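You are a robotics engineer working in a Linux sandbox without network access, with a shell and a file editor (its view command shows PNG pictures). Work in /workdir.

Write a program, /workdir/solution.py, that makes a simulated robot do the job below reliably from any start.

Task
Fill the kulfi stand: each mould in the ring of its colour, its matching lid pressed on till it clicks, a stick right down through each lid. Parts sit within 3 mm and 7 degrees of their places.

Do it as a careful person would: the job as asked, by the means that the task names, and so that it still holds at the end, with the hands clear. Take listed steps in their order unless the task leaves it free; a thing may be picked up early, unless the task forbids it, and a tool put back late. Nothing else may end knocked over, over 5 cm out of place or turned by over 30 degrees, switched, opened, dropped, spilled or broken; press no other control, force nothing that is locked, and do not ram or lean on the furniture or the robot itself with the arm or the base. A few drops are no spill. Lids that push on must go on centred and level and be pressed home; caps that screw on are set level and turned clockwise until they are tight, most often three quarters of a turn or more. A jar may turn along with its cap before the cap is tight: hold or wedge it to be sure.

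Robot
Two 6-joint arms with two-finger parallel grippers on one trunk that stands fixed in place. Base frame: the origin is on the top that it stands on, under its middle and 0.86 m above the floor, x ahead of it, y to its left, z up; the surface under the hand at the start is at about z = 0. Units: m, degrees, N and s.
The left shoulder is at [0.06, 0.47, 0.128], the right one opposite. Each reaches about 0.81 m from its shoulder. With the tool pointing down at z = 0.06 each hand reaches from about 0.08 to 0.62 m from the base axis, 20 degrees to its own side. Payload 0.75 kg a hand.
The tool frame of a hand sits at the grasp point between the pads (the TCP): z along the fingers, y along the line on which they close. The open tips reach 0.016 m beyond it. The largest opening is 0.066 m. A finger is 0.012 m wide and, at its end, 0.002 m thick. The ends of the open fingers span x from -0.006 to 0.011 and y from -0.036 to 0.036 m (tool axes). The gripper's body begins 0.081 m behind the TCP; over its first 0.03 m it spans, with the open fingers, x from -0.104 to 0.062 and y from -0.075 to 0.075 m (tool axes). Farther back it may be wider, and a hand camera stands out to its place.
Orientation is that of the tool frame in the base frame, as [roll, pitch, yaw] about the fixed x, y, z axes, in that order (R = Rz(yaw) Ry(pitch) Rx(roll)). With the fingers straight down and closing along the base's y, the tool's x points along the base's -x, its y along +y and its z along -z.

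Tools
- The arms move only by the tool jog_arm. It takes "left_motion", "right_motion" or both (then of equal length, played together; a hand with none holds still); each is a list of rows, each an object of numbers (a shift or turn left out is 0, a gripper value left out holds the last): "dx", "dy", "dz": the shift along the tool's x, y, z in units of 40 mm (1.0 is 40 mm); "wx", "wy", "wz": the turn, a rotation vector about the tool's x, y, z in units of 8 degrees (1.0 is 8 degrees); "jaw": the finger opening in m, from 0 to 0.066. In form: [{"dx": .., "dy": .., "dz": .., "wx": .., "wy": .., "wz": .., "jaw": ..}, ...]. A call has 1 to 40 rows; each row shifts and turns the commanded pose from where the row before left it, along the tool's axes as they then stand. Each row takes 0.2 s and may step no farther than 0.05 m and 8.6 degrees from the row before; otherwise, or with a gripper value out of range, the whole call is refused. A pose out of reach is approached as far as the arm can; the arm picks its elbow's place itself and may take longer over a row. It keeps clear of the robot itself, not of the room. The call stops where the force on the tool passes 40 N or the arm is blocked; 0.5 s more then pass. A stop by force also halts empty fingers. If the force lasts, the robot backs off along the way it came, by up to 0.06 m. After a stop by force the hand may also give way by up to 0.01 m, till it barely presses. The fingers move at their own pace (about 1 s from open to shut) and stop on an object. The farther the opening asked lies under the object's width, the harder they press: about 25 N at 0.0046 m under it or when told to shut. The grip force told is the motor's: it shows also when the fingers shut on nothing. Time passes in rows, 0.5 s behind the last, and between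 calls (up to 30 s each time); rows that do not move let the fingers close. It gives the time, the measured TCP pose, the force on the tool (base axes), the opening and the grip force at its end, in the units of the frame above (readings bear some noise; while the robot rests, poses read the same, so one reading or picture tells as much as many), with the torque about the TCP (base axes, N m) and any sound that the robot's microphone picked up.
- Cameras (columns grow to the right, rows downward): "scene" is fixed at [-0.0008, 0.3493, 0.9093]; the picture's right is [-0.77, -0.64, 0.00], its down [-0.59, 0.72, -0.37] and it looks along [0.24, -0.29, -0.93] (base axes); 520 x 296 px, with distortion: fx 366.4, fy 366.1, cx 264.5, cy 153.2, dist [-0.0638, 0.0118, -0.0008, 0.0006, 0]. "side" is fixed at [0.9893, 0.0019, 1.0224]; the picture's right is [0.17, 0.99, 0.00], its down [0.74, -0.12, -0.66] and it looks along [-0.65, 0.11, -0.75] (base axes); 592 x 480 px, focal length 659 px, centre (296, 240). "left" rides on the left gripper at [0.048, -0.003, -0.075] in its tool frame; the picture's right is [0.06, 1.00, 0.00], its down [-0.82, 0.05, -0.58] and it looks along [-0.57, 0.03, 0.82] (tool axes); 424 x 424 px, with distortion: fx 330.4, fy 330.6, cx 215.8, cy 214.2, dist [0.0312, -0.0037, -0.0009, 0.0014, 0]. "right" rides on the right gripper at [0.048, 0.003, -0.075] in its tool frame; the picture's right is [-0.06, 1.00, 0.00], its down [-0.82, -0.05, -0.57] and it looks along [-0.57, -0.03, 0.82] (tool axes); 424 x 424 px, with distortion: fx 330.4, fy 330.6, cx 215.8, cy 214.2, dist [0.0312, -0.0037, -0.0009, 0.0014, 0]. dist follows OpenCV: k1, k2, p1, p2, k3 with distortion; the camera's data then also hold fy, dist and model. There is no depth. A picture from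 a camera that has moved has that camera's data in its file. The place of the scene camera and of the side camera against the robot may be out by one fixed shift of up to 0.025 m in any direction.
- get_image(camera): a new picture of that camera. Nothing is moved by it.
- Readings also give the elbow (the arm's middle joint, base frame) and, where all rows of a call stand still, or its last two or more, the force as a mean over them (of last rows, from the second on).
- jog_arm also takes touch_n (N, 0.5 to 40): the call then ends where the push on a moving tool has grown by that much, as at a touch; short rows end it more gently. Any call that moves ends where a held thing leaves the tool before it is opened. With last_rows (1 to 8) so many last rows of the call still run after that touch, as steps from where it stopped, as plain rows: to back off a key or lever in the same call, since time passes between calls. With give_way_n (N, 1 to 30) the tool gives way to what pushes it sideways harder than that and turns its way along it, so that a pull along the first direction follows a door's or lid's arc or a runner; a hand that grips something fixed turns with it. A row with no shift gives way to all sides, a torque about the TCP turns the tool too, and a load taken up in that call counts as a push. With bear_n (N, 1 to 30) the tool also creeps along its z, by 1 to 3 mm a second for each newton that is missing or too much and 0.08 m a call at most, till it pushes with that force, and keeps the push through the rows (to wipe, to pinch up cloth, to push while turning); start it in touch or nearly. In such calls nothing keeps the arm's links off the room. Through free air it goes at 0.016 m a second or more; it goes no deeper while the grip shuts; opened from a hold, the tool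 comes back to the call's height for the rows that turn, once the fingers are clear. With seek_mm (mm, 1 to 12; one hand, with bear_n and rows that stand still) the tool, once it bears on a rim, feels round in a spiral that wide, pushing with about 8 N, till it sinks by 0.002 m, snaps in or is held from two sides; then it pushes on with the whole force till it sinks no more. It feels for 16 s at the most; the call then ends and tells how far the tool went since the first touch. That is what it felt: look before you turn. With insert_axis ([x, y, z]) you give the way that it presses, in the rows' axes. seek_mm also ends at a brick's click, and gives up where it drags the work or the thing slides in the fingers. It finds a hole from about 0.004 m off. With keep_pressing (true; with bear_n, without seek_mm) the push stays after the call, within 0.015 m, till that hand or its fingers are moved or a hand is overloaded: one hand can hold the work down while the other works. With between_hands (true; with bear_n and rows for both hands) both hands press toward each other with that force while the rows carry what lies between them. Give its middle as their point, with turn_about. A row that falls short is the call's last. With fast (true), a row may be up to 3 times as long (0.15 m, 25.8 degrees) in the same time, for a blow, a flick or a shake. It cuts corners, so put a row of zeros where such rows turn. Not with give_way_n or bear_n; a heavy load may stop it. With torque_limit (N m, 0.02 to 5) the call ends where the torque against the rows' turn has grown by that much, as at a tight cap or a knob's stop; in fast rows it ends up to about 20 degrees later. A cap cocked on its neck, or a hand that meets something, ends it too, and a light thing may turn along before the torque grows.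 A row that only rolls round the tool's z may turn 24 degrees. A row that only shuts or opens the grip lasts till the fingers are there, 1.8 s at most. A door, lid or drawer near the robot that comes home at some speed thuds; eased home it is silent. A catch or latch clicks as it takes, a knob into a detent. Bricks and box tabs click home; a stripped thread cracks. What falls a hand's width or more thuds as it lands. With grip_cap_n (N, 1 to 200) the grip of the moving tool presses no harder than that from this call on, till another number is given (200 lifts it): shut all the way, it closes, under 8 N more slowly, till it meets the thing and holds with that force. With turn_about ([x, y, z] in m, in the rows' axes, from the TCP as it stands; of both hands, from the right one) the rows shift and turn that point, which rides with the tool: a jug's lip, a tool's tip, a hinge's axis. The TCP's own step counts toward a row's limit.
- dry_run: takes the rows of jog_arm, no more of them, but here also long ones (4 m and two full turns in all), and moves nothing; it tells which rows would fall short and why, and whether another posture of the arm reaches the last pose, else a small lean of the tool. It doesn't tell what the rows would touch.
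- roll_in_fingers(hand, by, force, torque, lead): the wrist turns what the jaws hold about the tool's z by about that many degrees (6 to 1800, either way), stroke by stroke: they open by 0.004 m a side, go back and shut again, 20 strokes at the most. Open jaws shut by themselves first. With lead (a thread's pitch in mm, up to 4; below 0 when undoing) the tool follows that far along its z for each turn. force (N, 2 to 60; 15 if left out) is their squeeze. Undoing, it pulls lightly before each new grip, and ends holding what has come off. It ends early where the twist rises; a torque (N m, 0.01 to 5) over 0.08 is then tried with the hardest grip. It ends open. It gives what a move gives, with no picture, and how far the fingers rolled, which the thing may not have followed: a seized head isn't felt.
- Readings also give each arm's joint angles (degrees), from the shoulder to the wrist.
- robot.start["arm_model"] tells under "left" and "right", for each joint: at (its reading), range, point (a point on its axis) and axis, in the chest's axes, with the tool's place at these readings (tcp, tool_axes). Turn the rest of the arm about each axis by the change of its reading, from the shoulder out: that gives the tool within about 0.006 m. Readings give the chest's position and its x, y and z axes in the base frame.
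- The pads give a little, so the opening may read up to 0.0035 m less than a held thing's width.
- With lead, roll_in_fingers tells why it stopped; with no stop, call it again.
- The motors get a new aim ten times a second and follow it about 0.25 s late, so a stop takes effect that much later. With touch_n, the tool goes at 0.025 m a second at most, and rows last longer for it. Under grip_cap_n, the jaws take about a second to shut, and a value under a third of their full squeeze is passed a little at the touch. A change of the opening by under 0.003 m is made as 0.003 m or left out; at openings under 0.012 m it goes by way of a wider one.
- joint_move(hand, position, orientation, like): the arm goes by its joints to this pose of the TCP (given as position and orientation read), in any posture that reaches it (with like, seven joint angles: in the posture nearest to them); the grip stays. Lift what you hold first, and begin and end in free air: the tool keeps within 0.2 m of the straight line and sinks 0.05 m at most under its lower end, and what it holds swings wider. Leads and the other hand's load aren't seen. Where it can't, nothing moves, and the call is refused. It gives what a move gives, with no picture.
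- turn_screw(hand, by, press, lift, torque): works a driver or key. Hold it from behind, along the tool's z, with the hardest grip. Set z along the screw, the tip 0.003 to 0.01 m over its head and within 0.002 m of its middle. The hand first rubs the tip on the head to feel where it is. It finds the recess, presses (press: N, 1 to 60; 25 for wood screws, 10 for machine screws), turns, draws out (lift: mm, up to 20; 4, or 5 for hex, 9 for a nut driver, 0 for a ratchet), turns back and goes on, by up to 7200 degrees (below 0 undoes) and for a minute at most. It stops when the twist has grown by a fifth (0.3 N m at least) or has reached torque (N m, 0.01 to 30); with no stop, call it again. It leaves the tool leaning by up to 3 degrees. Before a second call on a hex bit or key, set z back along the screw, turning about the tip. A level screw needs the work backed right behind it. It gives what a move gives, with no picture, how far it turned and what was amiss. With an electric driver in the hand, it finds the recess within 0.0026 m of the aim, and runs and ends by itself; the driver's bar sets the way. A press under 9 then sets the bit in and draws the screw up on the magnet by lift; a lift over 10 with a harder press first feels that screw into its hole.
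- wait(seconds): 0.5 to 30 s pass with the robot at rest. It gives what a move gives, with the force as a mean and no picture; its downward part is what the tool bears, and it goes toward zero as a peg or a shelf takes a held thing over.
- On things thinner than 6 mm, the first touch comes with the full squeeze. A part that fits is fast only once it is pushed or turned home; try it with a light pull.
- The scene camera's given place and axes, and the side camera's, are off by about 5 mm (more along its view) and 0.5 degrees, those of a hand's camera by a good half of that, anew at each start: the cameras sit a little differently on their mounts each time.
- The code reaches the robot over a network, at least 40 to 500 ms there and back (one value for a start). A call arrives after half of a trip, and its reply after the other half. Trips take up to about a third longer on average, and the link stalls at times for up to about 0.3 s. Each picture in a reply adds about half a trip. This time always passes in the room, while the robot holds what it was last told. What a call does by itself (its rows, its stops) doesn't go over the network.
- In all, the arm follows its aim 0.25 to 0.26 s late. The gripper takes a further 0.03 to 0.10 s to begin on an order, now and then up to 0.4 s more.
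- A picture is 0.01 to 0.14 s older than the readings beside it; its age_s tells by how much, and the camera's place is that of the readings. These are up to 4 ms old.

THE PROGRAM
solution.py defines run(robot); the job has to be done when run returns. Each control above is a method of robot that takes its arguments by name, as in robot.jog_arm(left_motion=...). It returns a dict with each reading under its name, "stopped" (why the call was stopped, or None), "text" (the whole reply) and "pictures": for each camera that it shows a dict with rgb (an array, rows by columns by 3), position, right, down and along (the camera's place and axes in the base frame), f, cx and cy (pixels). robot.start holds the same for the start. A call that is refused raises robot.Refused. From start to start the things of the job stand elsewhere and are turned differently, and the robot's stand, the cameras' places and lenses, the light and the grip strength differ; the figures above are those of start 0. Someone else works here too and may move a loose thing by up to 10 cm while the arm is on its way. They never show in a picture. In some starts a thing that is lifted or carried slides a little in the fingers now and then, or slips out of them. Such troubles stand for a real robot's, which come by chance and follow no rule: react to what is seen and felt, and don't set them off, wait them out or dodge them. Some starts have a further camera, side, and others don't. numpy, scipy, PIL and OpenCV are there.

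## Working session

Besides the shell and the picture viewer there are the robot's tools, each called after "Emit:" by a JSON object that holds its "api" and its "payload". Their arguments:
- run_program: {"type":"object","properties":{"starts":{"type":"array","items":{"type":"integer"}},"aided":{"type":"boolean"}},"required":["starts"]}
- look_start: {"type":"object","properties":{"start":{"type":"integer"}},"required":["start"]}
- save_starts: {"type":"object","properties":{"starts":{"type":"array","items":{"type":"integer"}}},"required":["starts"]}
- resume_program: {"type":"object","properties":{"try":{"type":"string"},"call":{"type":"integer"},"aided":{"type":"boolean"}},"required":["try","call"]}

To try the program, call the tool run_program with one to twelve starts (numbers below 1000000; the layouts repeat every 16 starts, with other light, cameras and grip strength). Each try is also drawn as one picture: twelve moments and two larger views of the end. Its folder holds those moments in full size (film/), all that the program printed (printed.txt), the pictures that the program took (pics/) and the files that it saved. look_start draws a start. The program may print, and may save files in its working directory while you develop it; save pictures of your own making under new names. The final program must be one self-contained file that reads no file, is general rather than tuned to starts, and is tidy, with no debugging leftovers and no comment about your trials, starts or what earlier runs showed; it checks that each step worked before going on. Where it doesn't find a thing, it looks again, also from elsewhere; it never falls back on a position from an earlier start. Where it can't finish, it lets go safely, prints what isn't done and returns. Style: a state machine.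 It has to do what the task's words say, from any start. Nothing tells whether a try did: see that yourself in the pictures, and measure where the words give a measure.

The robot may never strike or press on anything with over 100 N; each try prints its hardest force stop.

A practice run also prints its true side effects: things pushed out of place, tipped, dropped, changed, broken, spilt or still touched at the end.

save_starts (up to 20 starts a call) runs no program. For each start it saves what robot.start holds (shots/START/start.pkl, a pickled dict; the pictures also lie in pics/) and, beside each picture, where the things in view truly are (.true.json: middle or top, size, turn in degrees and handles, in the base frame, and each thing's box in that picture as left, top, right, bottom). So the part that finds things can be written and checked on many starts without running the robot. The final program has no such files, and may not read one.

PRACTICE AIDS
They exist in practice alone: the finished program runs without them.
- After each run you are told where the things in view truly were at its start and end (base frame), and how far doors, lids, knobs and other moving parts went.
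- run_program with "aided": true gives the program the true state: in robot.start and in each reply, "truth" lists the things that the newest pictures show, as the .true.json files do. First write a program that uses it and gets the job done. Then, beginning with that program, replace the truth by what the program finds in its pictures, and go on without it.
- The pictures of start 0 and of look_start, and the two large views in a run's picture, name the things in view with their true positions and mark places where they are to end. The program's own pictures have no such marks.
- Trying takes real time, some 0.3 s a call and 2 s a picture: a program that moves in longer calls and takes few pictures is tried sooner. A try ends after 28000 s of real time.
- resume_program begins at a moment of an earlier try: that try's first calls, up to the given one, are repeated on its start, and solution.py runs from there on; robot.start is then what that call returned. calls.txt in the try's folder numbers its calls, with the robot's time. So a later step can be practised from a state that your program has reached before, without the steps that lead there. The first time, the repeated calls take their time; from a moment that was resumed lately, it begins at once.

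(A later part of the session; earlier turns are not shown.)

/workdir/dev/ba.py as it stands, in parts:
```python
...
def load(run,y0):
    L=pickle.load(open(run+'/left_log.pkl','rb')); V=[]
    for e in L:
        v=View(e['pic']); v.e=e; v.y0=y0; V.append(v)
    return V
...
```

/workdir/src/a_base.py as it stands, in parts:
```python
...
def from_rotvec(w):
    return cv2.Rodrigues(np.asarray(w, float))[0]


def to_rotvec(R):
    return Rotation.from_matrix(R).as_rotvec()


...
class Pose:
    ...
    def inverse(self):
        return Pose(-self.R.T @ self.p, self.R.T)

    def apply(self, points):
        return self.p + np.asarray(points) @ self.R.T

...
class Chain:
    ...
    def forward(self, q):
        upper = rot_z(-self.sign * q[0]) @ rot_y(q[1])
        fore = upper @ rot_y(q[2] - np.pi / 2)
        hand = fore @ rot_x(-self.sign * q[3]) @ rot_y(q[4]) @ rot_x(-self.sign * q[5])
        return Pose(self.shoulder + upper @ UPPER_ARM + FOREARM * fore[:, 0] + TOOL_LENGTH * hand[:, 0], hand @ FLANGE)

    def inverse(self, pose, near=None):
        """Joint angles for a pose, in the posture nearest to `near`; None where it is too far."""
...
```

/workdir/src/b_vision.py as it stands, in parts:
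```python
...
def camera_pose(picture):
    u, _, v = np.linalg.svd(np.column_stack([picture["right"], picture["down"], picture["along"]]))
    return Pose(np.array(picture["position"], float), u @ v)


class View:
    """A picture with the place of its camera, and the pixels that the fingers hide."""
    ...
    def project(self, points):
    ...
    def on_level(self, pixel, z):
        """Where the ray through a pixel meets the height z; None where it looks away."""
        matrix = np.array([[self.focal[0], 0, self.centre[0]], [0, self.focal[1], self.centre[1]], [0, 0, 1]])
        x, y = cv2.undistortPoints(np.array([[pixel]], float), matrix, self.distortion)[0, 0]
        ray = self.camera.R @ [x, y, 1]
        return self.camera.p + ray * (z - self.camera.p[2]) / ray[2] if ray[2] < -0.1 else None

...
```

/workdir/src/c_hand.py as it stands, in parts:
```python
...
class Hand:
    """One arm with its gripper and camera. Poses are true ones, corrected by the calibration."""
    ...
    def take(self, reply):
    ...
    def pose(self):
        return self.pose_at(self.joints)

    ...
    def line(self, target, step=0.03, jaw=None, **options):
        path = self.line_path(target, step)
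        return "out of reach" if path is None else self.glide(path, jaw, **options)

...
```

View /workdir/start0/pics/000_side.png

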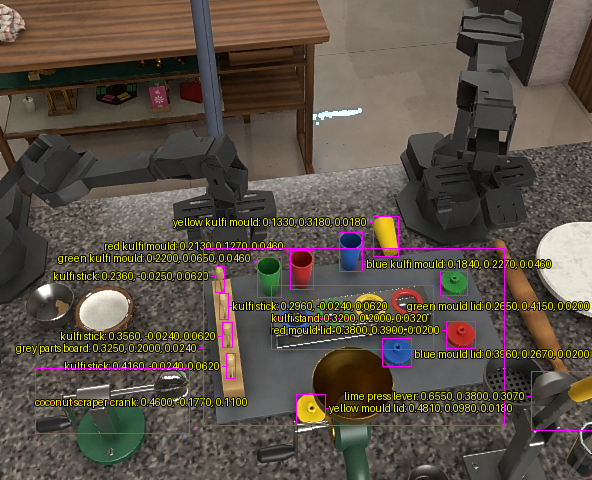

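View /workdir/runs/006_start12/film.png

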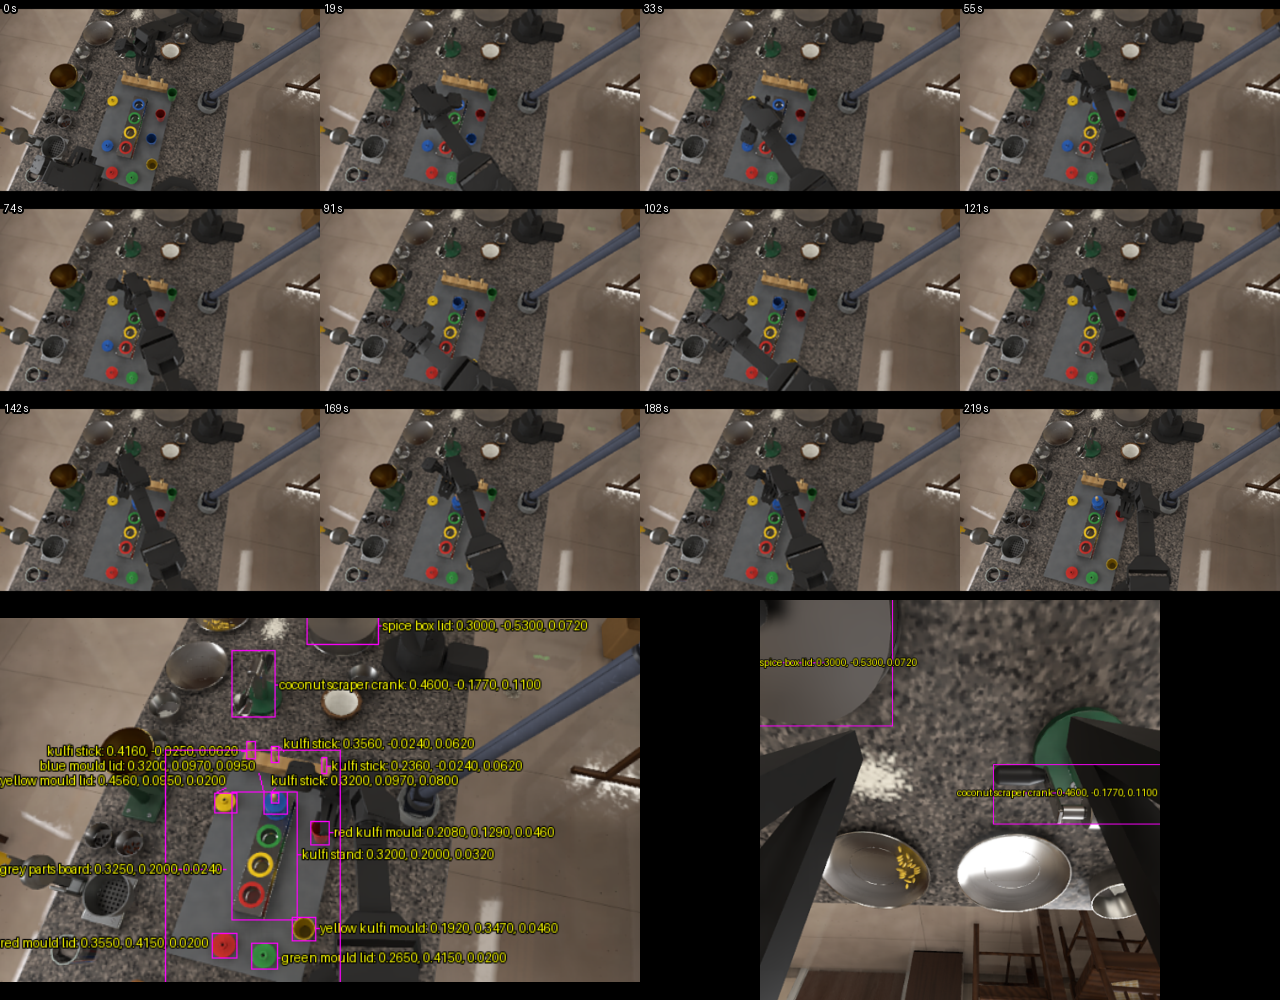

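```bash
cd /workdir && ls shots/0 shots/0/pics && python3 - <<'E'
import pickle,json
s=pickle.load(open('shots/0/start.pkl','rb'))
print([k for k in s.keys()])
print(json.load(open('shots/0/pics/000_side.true.json')) if __import__('os').path.exists('shots/0/pics/000_side.true.json') else '')
E
```

```text
shots/0:
pics
start.pkl

shots/0/pics:
000_left.json
000_left.png
000_left.true.json
000_right.json
000_right.png
000_right.true.json
000_scene.json
000_scene.png
000_scene.true.json
000_side.json
000_side.png
000_side.true.json
['stopped', 'text', 'clock', 'left_position', 'left_orientation', 'left_ft_force', 'left_ft_torque', 'left_finger_gap', 'left_gripper_force', 'left_joint angles', 'left_elbow', 'right_position', 'right_orientation', 'right_ft_force', 'right_ft_torque', 'right_finger_gap', 'right_gripper_force', 'right_joint angles', 'right_elbow', 'chest position', 'chest axes', 'pictures', 'arm_model']
{'time_s': 0.0, 'things': [{'name': 'red kulfi mould', 'centre': [0.213, 0.127, 0.046], 'size': [0.044, 0.043, 0.075], 'yaw': -23.0, 'tilt': 0, 'foot_top_z': [0.008, 0.083], 'box': [290, 250, 313, 289]}, {'name': 'kulfi stick', 'centre': [0.236, -0.025, 0.062], 'size': [0.014, 0.014, 0.108], 'yaw': -90.0, 'tilt': 1, 'foot_top_z': [0.008, 0.116], 'box': [215, 266, 224, 292]}, {'name': 'yellow kulfi mould', 'centre': [0.133, 0.318, 0.018], 'size': [0.044, 0.043, 0.075], 'yaw': -113.0, 'tilt': 85, 'foot_top_z': [-0.011, 0.048], 'box': [373, 216, 398, 256]}, {'name': 'kulfi stick', 'centre': [0.296, -0.024, 0.062], 'size': [0.014, 0.014, 0.108], 'yaw': -90.0, 'tilt': 1, 'foot_top_z': [0.008, 0.116], 'box': [219, 293, 228, 319]}, {'name': 'green kulfi mould', 'centre': [0.22, 0.065, 0.046], 'size': [0.044, 0.043, 0.075], 'yaw': -90.0, 'tilt': 0, 'foot_top_z': [0.008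, 0.083], 'box': [257, 257, 281, 297]}, {'name': 'kulfi stick', 'centre': [0.356, -0.024, 0.062], 'size': [0.014, 0.014, 0.108], 'yaw': -90.0, 'tilt': 1, 'foot_top_z': [0.008, 0.116], 'box': [222, 322, 232, 347]}, {'name': 'blue kulfi mould', 'centre': [0.184, 0.227, 0.046], 'size': [0.044, 0.043, 0.075], 'yaw': 148.0, 'tilt': 0, 'foot_top_z': [0.008, 0.083], 'box': [339, 232, 362, 271]}, {'name': 'kulfi stick', 'centre': [0.416, -0.024, 0.062], 'size': [0.014, 0.014, 0.108], 'yaw': -90.0, 'tilt': 1, 'foot_top_z': [0.008, 0.116], 'box': [226, 353, 235, 378]}, {'name': 'red mould lid', 'centre': [0.38, 0.39, 0.02], 'size': [0.051, 0.051, 0.023], 'yaw': 38.0, 'tilt': 0, 'foot_top_z': [0.008, 0.031], 'box': [446, 321, 475, 348]}, {'name': 'yellow mould lid', 'centre': [0.481, 0.098, 0.018], 'size': [0.051, 0.051, 0.023], 'yaw': -116.0, 'tilt': 16, 'foot_top_z': [-0.002, 0.039], 'box': [296, 394, 325, 423]}, {'name': 'green mould lid', 'centre': [0.265, 0.415, 0.02], 'size': [0.051, 0.051, 0.023], 'yaw': -90.0, 'tilt': 0, 'foot_top_z': [0.008, 0.031], 'box': [440, 271, 467, 295]}, {'name': 'blue mould lid', 'centre': [0.396, 0.267, 0.02], 'size': [0.051, 0.051, 0.023], 'yaw': -85.0, 'tilt': 0, 'foot_top_z': [0.008, 0.031], 'box': [382, 338, 411, 366]}, {'name': 'coconut scraper crank', 'centre': [0.46, -0.177, 0.11], 'handles': [[0.46, -0.311, 0.06]], 'moves': 'turns', 'axis': [0.0, -1.0, 0.0], 'pivot': [0.46, -0.256, 0.125], 'now': 0.0, 'shut_open': [0.0, 360.0], 'box': [35, 368, 189, 433]}, {'name': 'grey parts board', 'centre': [0.325, 0.2, 0.024], 'size': [0.52, 0.3, 0.048], 'yaw': -90.0, 'tilt': 0, 'foot_top_z': [0.0, 0.048], 'box': [203, 248, 504, 425]}, {'name': 'kulfi stand', 'centre': [0.32, 0.2, 0.032], 'size': [0.284, 0.068, 0.047], 'yaw': -90.0, 'tilt': 0, 'foot_top_z':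 [0.008, 0.055], 'box': [271, 285, 433, 349]}, {'name': 'lime press lever', 'centre': [0.655, 0.38, 0.307], 'handles': [[0.694, 0.38, 0.414]], 'moves': 'turns', 'axis': [0.0, 1.0, 0.0], 'pivot': [0.638, 0.38, 0.192], 'now': 100.0, 'shut_open': [0.0, 100.0], 'box': [531, 371, 592, 430]}]}
```

```bash
cd /workdir && python3 - <<'E'
import pickle,cv2,numpy as np
s=pickle.load(open('shots/0/start.pkl','rb'))
for c,sc in(('scene',2.6),('side',2.2)):
    im=cv2.resize(np.asarray(s['pictures'][c]['rgb'])[...,::-1],None,fx=sc,fy=sc,interpolation=cv2.INTER_CUBIC)
    im=np.clip(255*(im/255.)**0.7,0,255).astype(np.uint8)
    h,w=s['pictures'][c]['rgb'].shape[:2]
    for x in range(0,w,50):
        cv2.line(im,(int(x*sc),0),(int(x*sc),8),(0,255,255)); cv2.putText(im,str(x),(int(x*sc),20),0,0.4,(0,255,255))
    for y in range(0,h,50):
        cv2.line(im,(0,int(y*sc)),(8,int(y*sc)),(0,255,255)); cv2.putText(im,str(y),(10,int(y*sc)),0,0.4,(0,255,255))
    cv2.imwrite(f'/tmp/{c}.png',im)
E
python3 - <<'E'
import json
for i in range(16):
    T={}
    for c in('scene','side','left','right'):
        try:
            for t in json.load(open(f'/workdir/shots/{i}/pics/000_{c}.true.json'))['things']: T[(t['name'],tuple(t['centre']))]=t
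        except Exception as e: pass
    out=[]
    for (n,c),t in sorted(T.items()):
        if 'stick' in n or 'board' in n: continue
        n=n.replace('kulfi ','').replace('mould lid','L').replace('mould','M').replace(' ','')
        out.append(f"{n[:8]}({c[0]*1000:.0f},{c[1]*1000:.0f}{','+str(t['tilt'])+'°' if t.get('tilt',0)>3 else ''}{','+str(round(c[2]*1000)) if 'moves' in t else ''})")
    print(i,' '.join(out))
E
```

```text
0 blueM(184,227) blueL(396,267) coconuts(460,-177,110) greenM(220,65) greenL(265,415) stand(320,200) limepres(655,380,307) redM(213,127) redL(380,390) yellowM(133,318,85°) yellowL(481,98,16°)
1 blueM(220,245) blueL(482,277,16°) coconuth(240,-240) coconuts(460,-177,110) greenM(220,65) greenL(265,415) stand(320,200) redM(184,134) redL(368,439) yellowM(220,335) yellowL(422,49)
2 blueM(179,234) blueL(461,334) coconuts(460,-177,110) greenM(138,58,85°) greenL(265,415) stand(320,200) redM(220,155) redL(355,415) rollingp(350,535) yellowM(180,388) yellowL(467,111)
3 blueM(138,222,85°) blueL(461,327) coconuth(240,-240) coconuts(460,-177,110) greenM(177,8) greenL(265,415) stand(320,200) redM(209,131) redL(375,424) yellowM(126,294,85°) yellowL(438,41)
4 blueM(198,221) blueL(442,286) greenM(233,38) greenL(265,415) stand(320,200) peanutme(200,-340) redM(176,132) redL(355,415) roundspi(300,-530) spicebox(300,-530) yellowM(236,310) yellowL(452,82)
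5 blueM(195,229) blueL(491,288,12°) greenM(223,44) greenL(265,415) stand(320,200) peanutme(200,-340) redM(192,152) redL(355,415) roundspi(300,-530) spicebox(300,-530) yellowM(186,325) yellowL(464,114)
6 blueM(236,243) blueL(422,299) coconuth(240,-240) coconuts(460,-177,110) greenM(226,43) greenL(265,415) stand(320,200) redM(220,155) redL(355,415) yellowM(138,287,85°) yellowL(487,85,14°)
7 blueM(208,219) blueL(438,268) coconuts(460,-227,110) greenM(188,-46) greenL(265,365) stand(320,150) limepres(655,330,307) redM(120,70,85°) redL(355,365) yellowM(120,344,85°) yellowL(450,38)
8 blueM(130,248,85°) blueL(445,368) coconuth(240,-240) coconuts(460,-177,110) greenM(203,79) greenL(265,415) stand(320,200) redM(191,151) redL(352,390) yellowM(115,339,85°) yellowL(464,75)
9 blueM(180,278) blueL(480,318,17°) greenM(217,93) greenL(265,465) stand(320,250) redM(135,209,85°) redL(367,450) roundspi(300,-480) spicebox(300,-480) yellowM(195,359) yellowL(432,173)
10 blueM(187,323) blueL(437,469) greenM(223,130) greenL(265,515) stand(320,300) redM(184,225) redL(355,515) roundspi(300,-430) spicebox(300,-430) yellowM(193,440) yellowL(441,147)
11 blueM(241,219) blueL(487,381,13°) coconuth(240,-240) coconuts(460,-177,110) greenM(235,65) greenL(265,415) stand(320,200) redM(216,135) redL(358,450) yellowM(181,324) yellowL(479,41,18°)
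12 blueM(220,245) blueL(410,309) coconuts(460,-177,110) greenM(179,15) greenL(265,415) stand(320,200) redM(208,129) redL(355,415) rollingp(350,535) yellowM(192,347) yellowL(456,95)
13 blueM(137,272,85°) blueL(453,283) coconuth(240,-240) coconuts(460,-177,110) greenM(245,26) greenL(265,415) redM(220,155) redL(360,447) rollingp(350,535) spicebox(300,-530) yellowM(183,385) yellowL(492,130,12°)
14 blueM(237,203) blueL(431,335) coconuts(460,-227,110) coffeemi(580,-10,114) greenM(220,15) greenL(265,365) stand(320,150) redM(178,89) redL(355,365) yellowM(138,281,85°) yellowL(479,70,18°)
15 blueM(136,244,85°) blueL(440,309) greenM(181,56) greenL(265,415) peanutme(200,-340) redM(220,155) redL(370,397) rollingp(350,535) roundspi(300,-530) spicebox(300,-530) yellowM(188,341) yellowL(491,55,12°)
```

View /tmp/scene.png

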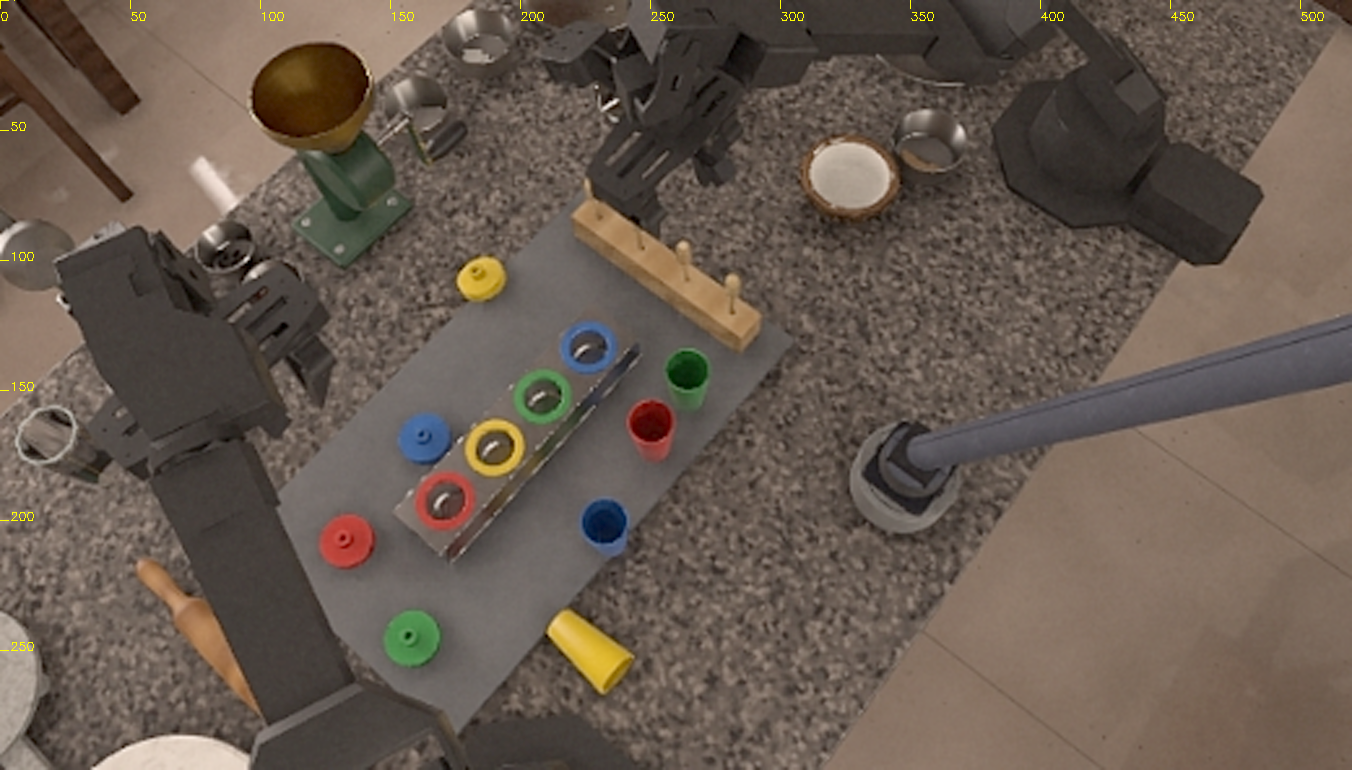

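View /tmp/side.png

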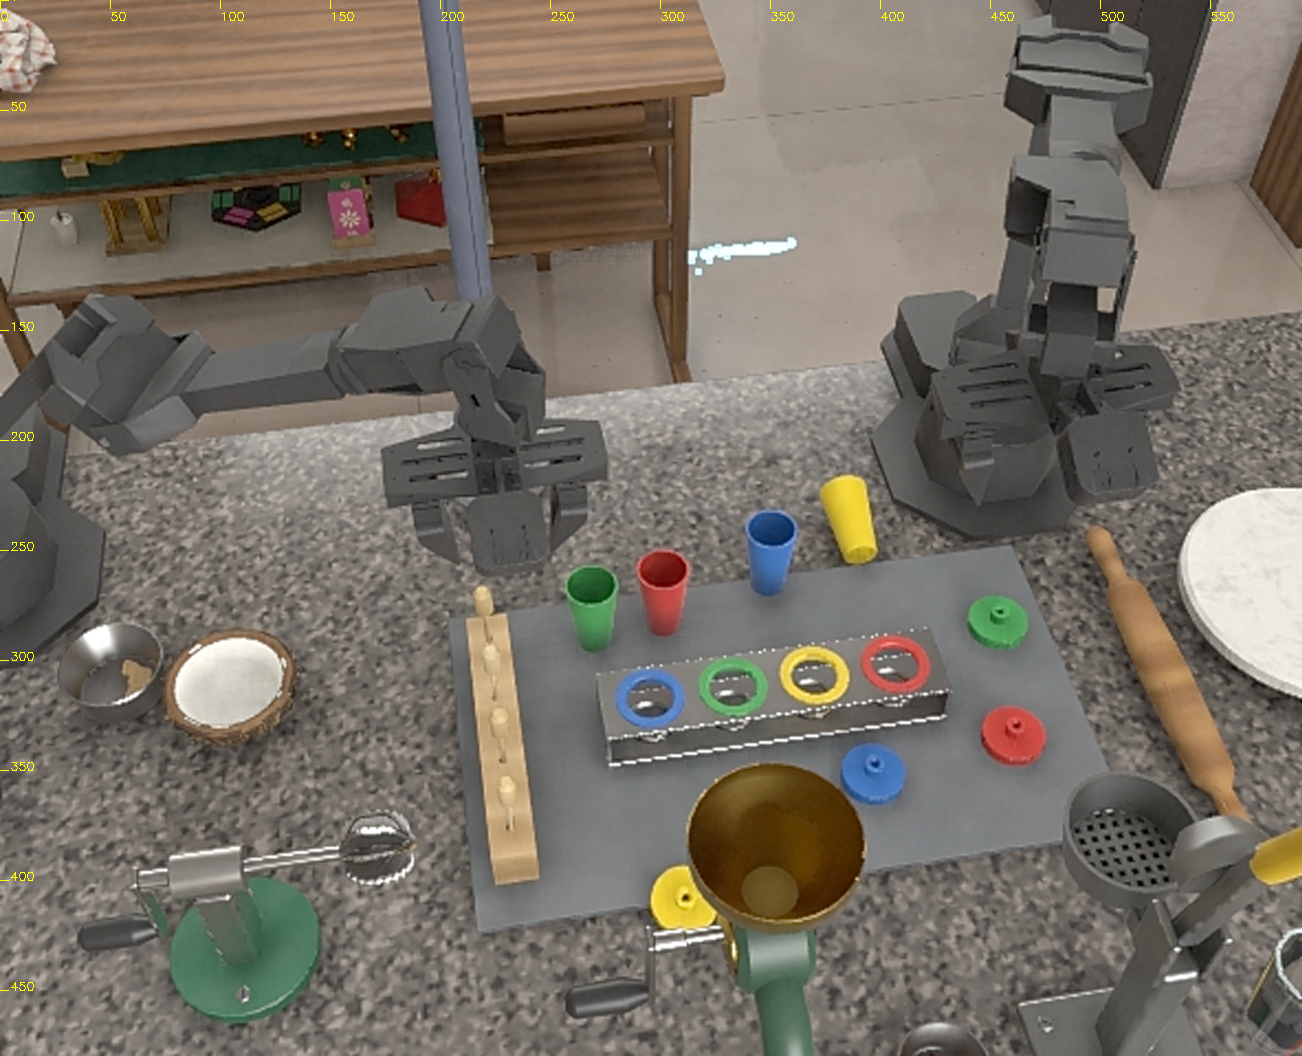

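```bash
cd /workdir && python3 - <<'E'
import sys; sys.path.insert(0,'dev')
from exp import *
s=pickle.load(open('shots/0/start.pkl','rb'))
V={c:View(s['pictures'][c],camera_pose(s['pictures'][c])) for c in('scene','side')}
# align cameras on known points
known={'scene':[((0.265,0.415,0.031),(408,636)),((0.38,0.39,0.031),(344,538)),((0.396,0.267,0.031),(423,436)),((0.22,0.065,0.083),(688,370)),((0.213,0.127,0.083),(651,422)),((0.184,0.227,0.083),(605,521)),((0.32,0.098,0.055),(588,347))],
'side':[((0.265,0.415,0.031),(1000,608)),((0.38,0.39,0.031),(1016,722)),((0.396,0.267,0.031),(873,761)),((0.22,0.065,0.083),(591,584)),((0.213,0.127,0.083),(663,568)),((0.184,0.227,0.083),(771,527)),((0.32,0.098,0.055),(649,698))]}
SC={'scene':2.6,'side':2.2}
for c,v in V.items():
    c0=v.camera; P=np.array([k[0] for k in known[c]]); U=(np.array([k[1] for k in known[c]])+.5)/SC[c]-.5
    def f(x): v.camera=Pose(c0.p+x[:3]*.02,c0.R@from_rotvec(x[3:]*.01)); return np.append((v.project(P)-U).ravel()*2,x)
    r=least_squares(f,np.zeros(6)); print(c,r.x,np.abs(f(r.x)[:-6]).max()/2)
def tri(a,b):
    r=least_squares(lambda p:np.append(V['scene'].project(p)-(np.array(a)/2.6),V['side'].project(p)-np.array(b)/2.2),[.3,.2,.1]); return r.x*1000,r.fun
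print('funnel',tri((311,92),(776,842)))
p=tri((311,92),(776,842))[0]/1000; print([V['side'].on_level(np.array(u)/2.2,p[2])*1000 for u in((688,842),(864,842),(776,764))])
print('mill crank', tri((410,120),(655,940)), tri((447,140),(605,997)))
print('scraper head',[V['side'].on_level(np.array(u)/2.2,0.125)*1000 for u in((378,848),(415,848),(378,812))])
for z in(0.1,0.13,0.16): print('press cup',z,[V['side'].on_level(np.array(u)/2.2,z)*1000 for u in((1131,835),(1064,835),(1131,773))])
print('left base',[V['side'].on_level(np.array(u)/2.2,0.01)*1000 for u in((873,432),(893,500),(978,532),(1060,522))])
print('left turret',[V['side'].on_level(np.array(u)/2.2,0.01)*1000 for u in((918,455),(990,500))])
print('left rear box',[V['side'].on_level(np.array(u)/2.2,0.06)*1000 for u in((898,300),(965,292),(915,365))])
print('pole base',[V['scene'].on_level(np.array(u)/2.6,0.03)*1000 for u in((905,478),(851,478),(905,532))])
print('right base',[V['scene'].on_level(np.array(u)/2.6,0.01)*1000 for u in((993,125),(1010,185),(1075,222),(1130,215),(1135,215),(1200,262),(1260,195))])
print('pole'); 
for u in((930,455),(1100,405),(1350,345)): print([V['scene'].on_level(np.array(u)/2.6,z)*1000 for z in(0.1,0.3,0.5)])
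print('coconut',tri((850,175),(230,685)),'bowl',tri((930,140),(110,665)))
print('block',[V['side'].on_level(np.array(u)/2.2,0.048)*1000 for u in((468,617),(508,614),(497,864),(538,861))])
print('stand',[V['side'].on_level(np.array(u)/2.2,0.051)*1000 for u in((597,675),(932,630),(946,693),(609,738))])
E
```

```text
scene [-0.75 -0.07  0.24  0.53 -0.18  0.76] 0.634627108206729
side [-0.61 -0.17  0.36 -0.38 -0.67  0.48] 0.8808540751781493
funnel (array([580.08, 131.36, 272.64]), array([-0.61,  0.34, -0.4 , -0.05]))
[array([571.61,  81.49, 272.64]), array([588.86, 182.15, 272.64]), array([528.94, 143.39, 272.64])]
mill crank (array([577.31,  59.19, 163.72]), array([-1.36,  0.81, -0.85, -0.17])) (array([580.36,  25.05,  96.  ]), array([-0.74,  0.45, -0.45, -0.1 ]))
scraper head [array([ 460.77, -115.07,  125.  ]), array([465.11, -89.73, 125.  ]), array([ 432.33, -113.86,  125.  ])]
press cup 0.1 [array([527.06, 413.17, 100.  ]), array([519.  , 366.13, 100.  ]), array([478.54, 432.43, 100.  ])]
press cup 0.13 [array([541.59, 399.79, 130.  ]), array([533.79, 354.27, 130.  ]), array([494.63, 418.43, 130.  ])]
press cup 0.16 [array([556.11, 386.4 , 160.  ]), array([548.57, 342.4 , 160.  ]), array([510.72, 404.42, 160.  ])]
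left base [array([ 19.58, 370.99,  10.  ]), array([110.06, 365.89,  10.  ]), array([162.06, 432.39,  10.  ]), array([163.31, 511.14,  10.  ])]
left turret [array([ 57.42, 405.68,  10.  ]), array([125.73, 455.82,  10.  ])]
left rear box [array([-112.27,  427.5 ,   60.  ]), array([-112.48,  498.49,   60.  ]), array([-15.39, 417.2 ,  60.  ])]
pole base [array([-2.6 ,  3.03, 30.  ]), array([38.37, 36.04, 30.  ]), array([-33.01,  47.56,  30.  ])]
right base [array([ 159.37, -429.34,   10.  ]), array([  99.64, -369.49,   10.  ]), array([  16.63, -373.81,   10.  ]), array([ -27.52, -422.19,   10.  ]), array([ -31.98, -425.88,   10.  ]), array([-118.65, -418.25,   10.  ]), array([-132.68, -544.41,   10.  ])]
pole
[array([ -9.06,  -1.92, 100.  ]), array([-10.72,  84.01, 300.  ]), array([-12.38, 169.94, 500.  ])]
[array([-105.89, -142.67,  100.  ]), array([-83.76, -22.16, 300.  ]), array([-61.64,  98.35, 500.  ])]
[array([-268. , -353.9,  100. ]), array([-206.05, -181.5 ,  300.  ]), array([-144.1,   -9.1,  500. ])]
coconut (array([ 240.52, -241.01,   40.76]), array([-0.75,  0.55, -0.53, -0.27])) bowl (array([ 199.05, -342.01,   35.59]), array([-0.4 ,  0.3 , -0.28, -0.16]))
block [array([209.94, -39.79,  48.  ]), array([212.55,  -5.89,  48.  ]), array([445.19, -37.63,  48.  ]), array([447.9 ,  -7.17,  48.  ])]
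stand [array([290.16,  59.81,  51.  ]), array([292.53, 343.43,  51.  ]), array([355.88, 336.19,  51.  ]), array([351.95,  60.66,  51.  ])]
```

```bash
cd /workdir
python3 - <<'E'
import sys; sys.path.insert(0,'dev')
from exp import *
log=pickle.load(open('runs/006_start12/log.pkl','rb'))
class R: start=log[0][2]
H=Hand(R,'left'); cmd=H.chain.forward(H.joints)
rows=[]
for i,(n,k,r) in enumerate(log[1:],1):
    if n!='jog_arm' or 'left_motion' not in k: continue
    for row in k['left_motion']:
        cmd=cmd@Pose(np.array([row.get(a,0) for a in('dx','dy','dz')])*.04,from_rotvec(np.radians([8*row.get(a,0) for a in('wx','wy','wz')])))
    H.take(r); q=H.chain.inverse(cmd,H.joints)
    J=np.array([(H.chain.forward(H.joints+1e-5*e).p-H.chain.forward(H.joints).p)/1e-5 for e in np.eye(6)])
    W=np.array([to_rotvec(H.chain.forward(H.joints+1e-5*e).R@H.chain.forward(H.joints).R.T)/1e-5 for e in np.eye(6)])
    tau=-(J@H.force+W@np.array(r['left_ft_torque']))
    rows.append((i,q-H.joints,tau,H.force,H.pose.p))
    if 68<i<86 or 135<i<147: print(i,H.pose.p*1000,H.force,np.degrees(q-H.joints),tau)
L=np.array([r[1] for r in rows]); T=np.array([r[2] for r in rows])
for j in range(6): print(j,np.polyfit(L[:,j],T[:,j],1),np.corrcoef(L[:,j],T[:,j])[0,1])
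# gripper model
s=pickle.load(open('shots/0/start.pkl','rb'))
ims=[]
for c,x in(('scene',[-0.75,-0.07,0.24,0.53,-0.18,0.76]),('side',[-0.61,-0.17,0.36,-0.38,-0.67,0.48])):
    x=np.array(x); c0=camera_pose(s['pictures'][c]); v=View(s['pictures'][c],Pose(c0.p+x[:3]*.02,c0.R@from_rotvec(x[3:]*.01)))
    sc=3; im=cv2.resize(v.rgb[...,::-1],None,fx=sc,fy=sc,interpolation=cv2.INTER_CUBIC); im=np.clip(255*(np.clip(im,0,255)/255.)**0.55,0,255).astype(np.uint8)
    R.start=s; Hh=Hand(R,'right'); P=Hh.pose
    for bx,col in((((-.035,.035),(-.075,.075),(-.111,-.081)),(0,255,255)),(((-.104,.062),(-.03,.03),(-.125,-.081)),(255,255,0)),(((-.035,.035),(-.035,.035),(-.24,-.125)),(0,255,0))):
        C=np.array([(a,b,d) for a in bx[0] for b in bx[1] for d in bx[2]]); U=v.project(P.apply(C))*sc
        for a in range(8):
            for b in range(a):
                if bin(a^b).count('1')==1: cv2.line(im,tuple(U[a].astype(int).tolist()),tuple(U[b].astype(int).tolist()),col,1)
    u=(v.project(P.apply([0,0,-.1]))*sc).astype(int); y=max(u[1]-250,0); ims.append(im[y:y+500,u[0]-280:u[0]+280])
cv2.imwrite('/tmp/g.png',np.hstack(ims))
E
```

```text
70 [325.7  95.4 123.6] [ 2.3 -3.6  1.1] [-0.09 -1.39  0.81  0.81 -0.64 -0.14] [-0.09  0.41  1.33 -0.    0.74  0.  ]
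71 [325.3  95.1 122.4] [ 3.5 -3.9  0.1] [-0.19 -1.3   0.93  0.9  -0.79 -0.26] [ 0.3  -0.04  1.28  0.15  0.93 -0.02]
72 [324.8  94.4 121. ] [ 3.5 -3.7  2.3] [-0.26 -1.26  1.07  0.85 -0.9  -0.24] [ 0.35  0.98  1.89  0.18  0.89 -0.02]
73 [324.7  94.3 120.6] [ 3.1 -3.5  5.8] [-0.27 -1.02  1.12  0.82 -0.95 -0.25] [ 0.25  2.44  2.67  0.07  0.67 -0.  ]
74 [324.5  94.4 120.6] [ 3.2 -3.   8.3] [-0.32 -0.59  0.93  0.92 -0.79 -0.33] [ 0.42  3.54  3.29  0.19  0.58 -0.  ]
75 [324.5  94.5 120.6] [ 1.6 -2.1 10.7] [-0.28 -0.26  0.9   0.84 -0.78 -0.28] [0.02 4.56 3.5  0.05 0.19 0.04]
76 [324.6  94.4 120.6] [ 2.  -1.4 11.8] [-0.3   0.02  0.96  0.9  -0.84 -0.32] [0.37 5.03 3.71 0.2  0.1  0.02]
77 [324.8  94.  120.7] [ 0.  -0.4 14.9] [-0.27  0.26  1.08  0.82 -0.9  -0.28] [-0.09  6.35  4.03 -0.02 -0.35 -0.01]
78 [325.1  93.7 120.8] [ 0.9  0.5 15.9] [-0.28  0.5   1.23  0.88 -1.   -0.31] [ 0.48  6.83  4.29  0.19 -0.37  0.  ]
79 [325.8  93.5 120.6] [-0.3  1.6 19.1] [-0.25  0.69  1.37  0.94 -1.06 -0.29] [ 0.32  8.15  4.69  0.16 -0.79  0.01]
80 [326.9  93.7 119.5] [ 0.7  0.2 18.4] [-0.12  0.92  1.28  0.95 -0.84 -0.28] [ 0.31  7.86  4.96  0.2  -0.42  0.03]
81 [327.5  93.6 119. ] [ 0.5  2.9 23.2] [-0.1   1.13  1.34  1.01 -0.84 -0.37] [ 0.99 10.05  5.79  0.49 -0.84 -0.01]
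82 [328.   93.9 118.5] [-1.   2.7 25.3] [-0.02  1.24  1.57  1.01 -1.17 -0.3 ] [ 0.37 11.03  6.25  0.2  -0.94 -0.  ]
83 [328.6  94.5 118.2] [-1.7  3.9 26.9] [ 0.07  1.48  1.62  1.04 -1.33 -0.22] [ 0.4  11.63  6.24  0.29 -1.31  0.03]
84 [329.5  94.3 117.6] [-1.7  5.4 31.1] [ 0.11  1.6   1.81  1.15 -1.43 -0.02] [ 0.76 13.53  7.15  0.44 -1.53  0.08]
136 [324.8  95.8 140. ] [-0.1  1.4  1.6] [-0.36 -0.56  0.77  0.89 -0.49 -0.84] [ 0.35  0.68  0.12  0.08 -0.28 -0.02]
137 [324.8  95.9 137.8] [ 0.4 -0.4  1.6] [-0.31 -0.45  0.76  0.81 -0.49 -0.67] [ 0.08  0.65  0.58  0.    0.07 -0.04]
138 [325.   95.7 134.9] [ 1.2 -1.   1.3] [-0.32 -0.41  0.71  0.85 -0.36 -0.81] [ 0.21  0.47  0.7   0.1   0.21 -0.02]
139 [324.9  95.7 131.6] [ 0.3 -0.1  3.2] [-0.29 -0.45  0.73  0.77 -0.4  -0.78] [ 0.12  1.37  0.99  0.1   0.03 -0.02]
140 [326.3  94.3 131.3] [0.3 0.1 8.3] [-0.31 -0.43  1.18  0.96 -0.46 -0.81] [ 0.18  3.71  2.55  0.24  0.11 -0.03]
141 [326.5  93.9 131.2] [-1.3  1.8  8.5] [-0.32 -0.28  1.51  0.96 -0.81 -0.77] [ 0.03  3.72  1.91  0.16 -0.42 -0.01]
142 [327.4  93.8 129.5] [ 0.1  0.7 12.1] [-0.24 -0.14  1.53  0.98 -0.68 -0.69] [ 0.26  5.35  3.49  0.36 -0.02 -0.01]
143 [327.8  93.7 128.4] [-0.9  1.  13.1] [-0.2  -0.    1.69  0.98 -0.83 -0.63] [-0.06  5.82  3.61  0.3  -0.11  0.02]
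144 [327.8  93.3 126. ] [-1.5  0.7 12.9] [-0.19  0.04  1.75  0.9  -0.83 -0.5 ] [-0.34  5.69  3.48  0.14 -0.16 -0.01]
145 [328.1  93.7 124.6] [-2.1  1.  17.5] [-0.16  0.3   1.65  0.98 -0.78 -0.4 ] [-0.53  7.77  4.76  0.17 -0.16  0.04]
0 [-1.21  0.01] -0.014125851180825724
1 [128.56   2.62] 0.6680419540750243
2 [146.99  -0.29] 0.7976989620999209
3 [17.86 -0.2 ] 0.481101687236582
4 [12.94  0.22] 0.11339060719873675
5 [0.98 0.01] 0.16198809538366862
```

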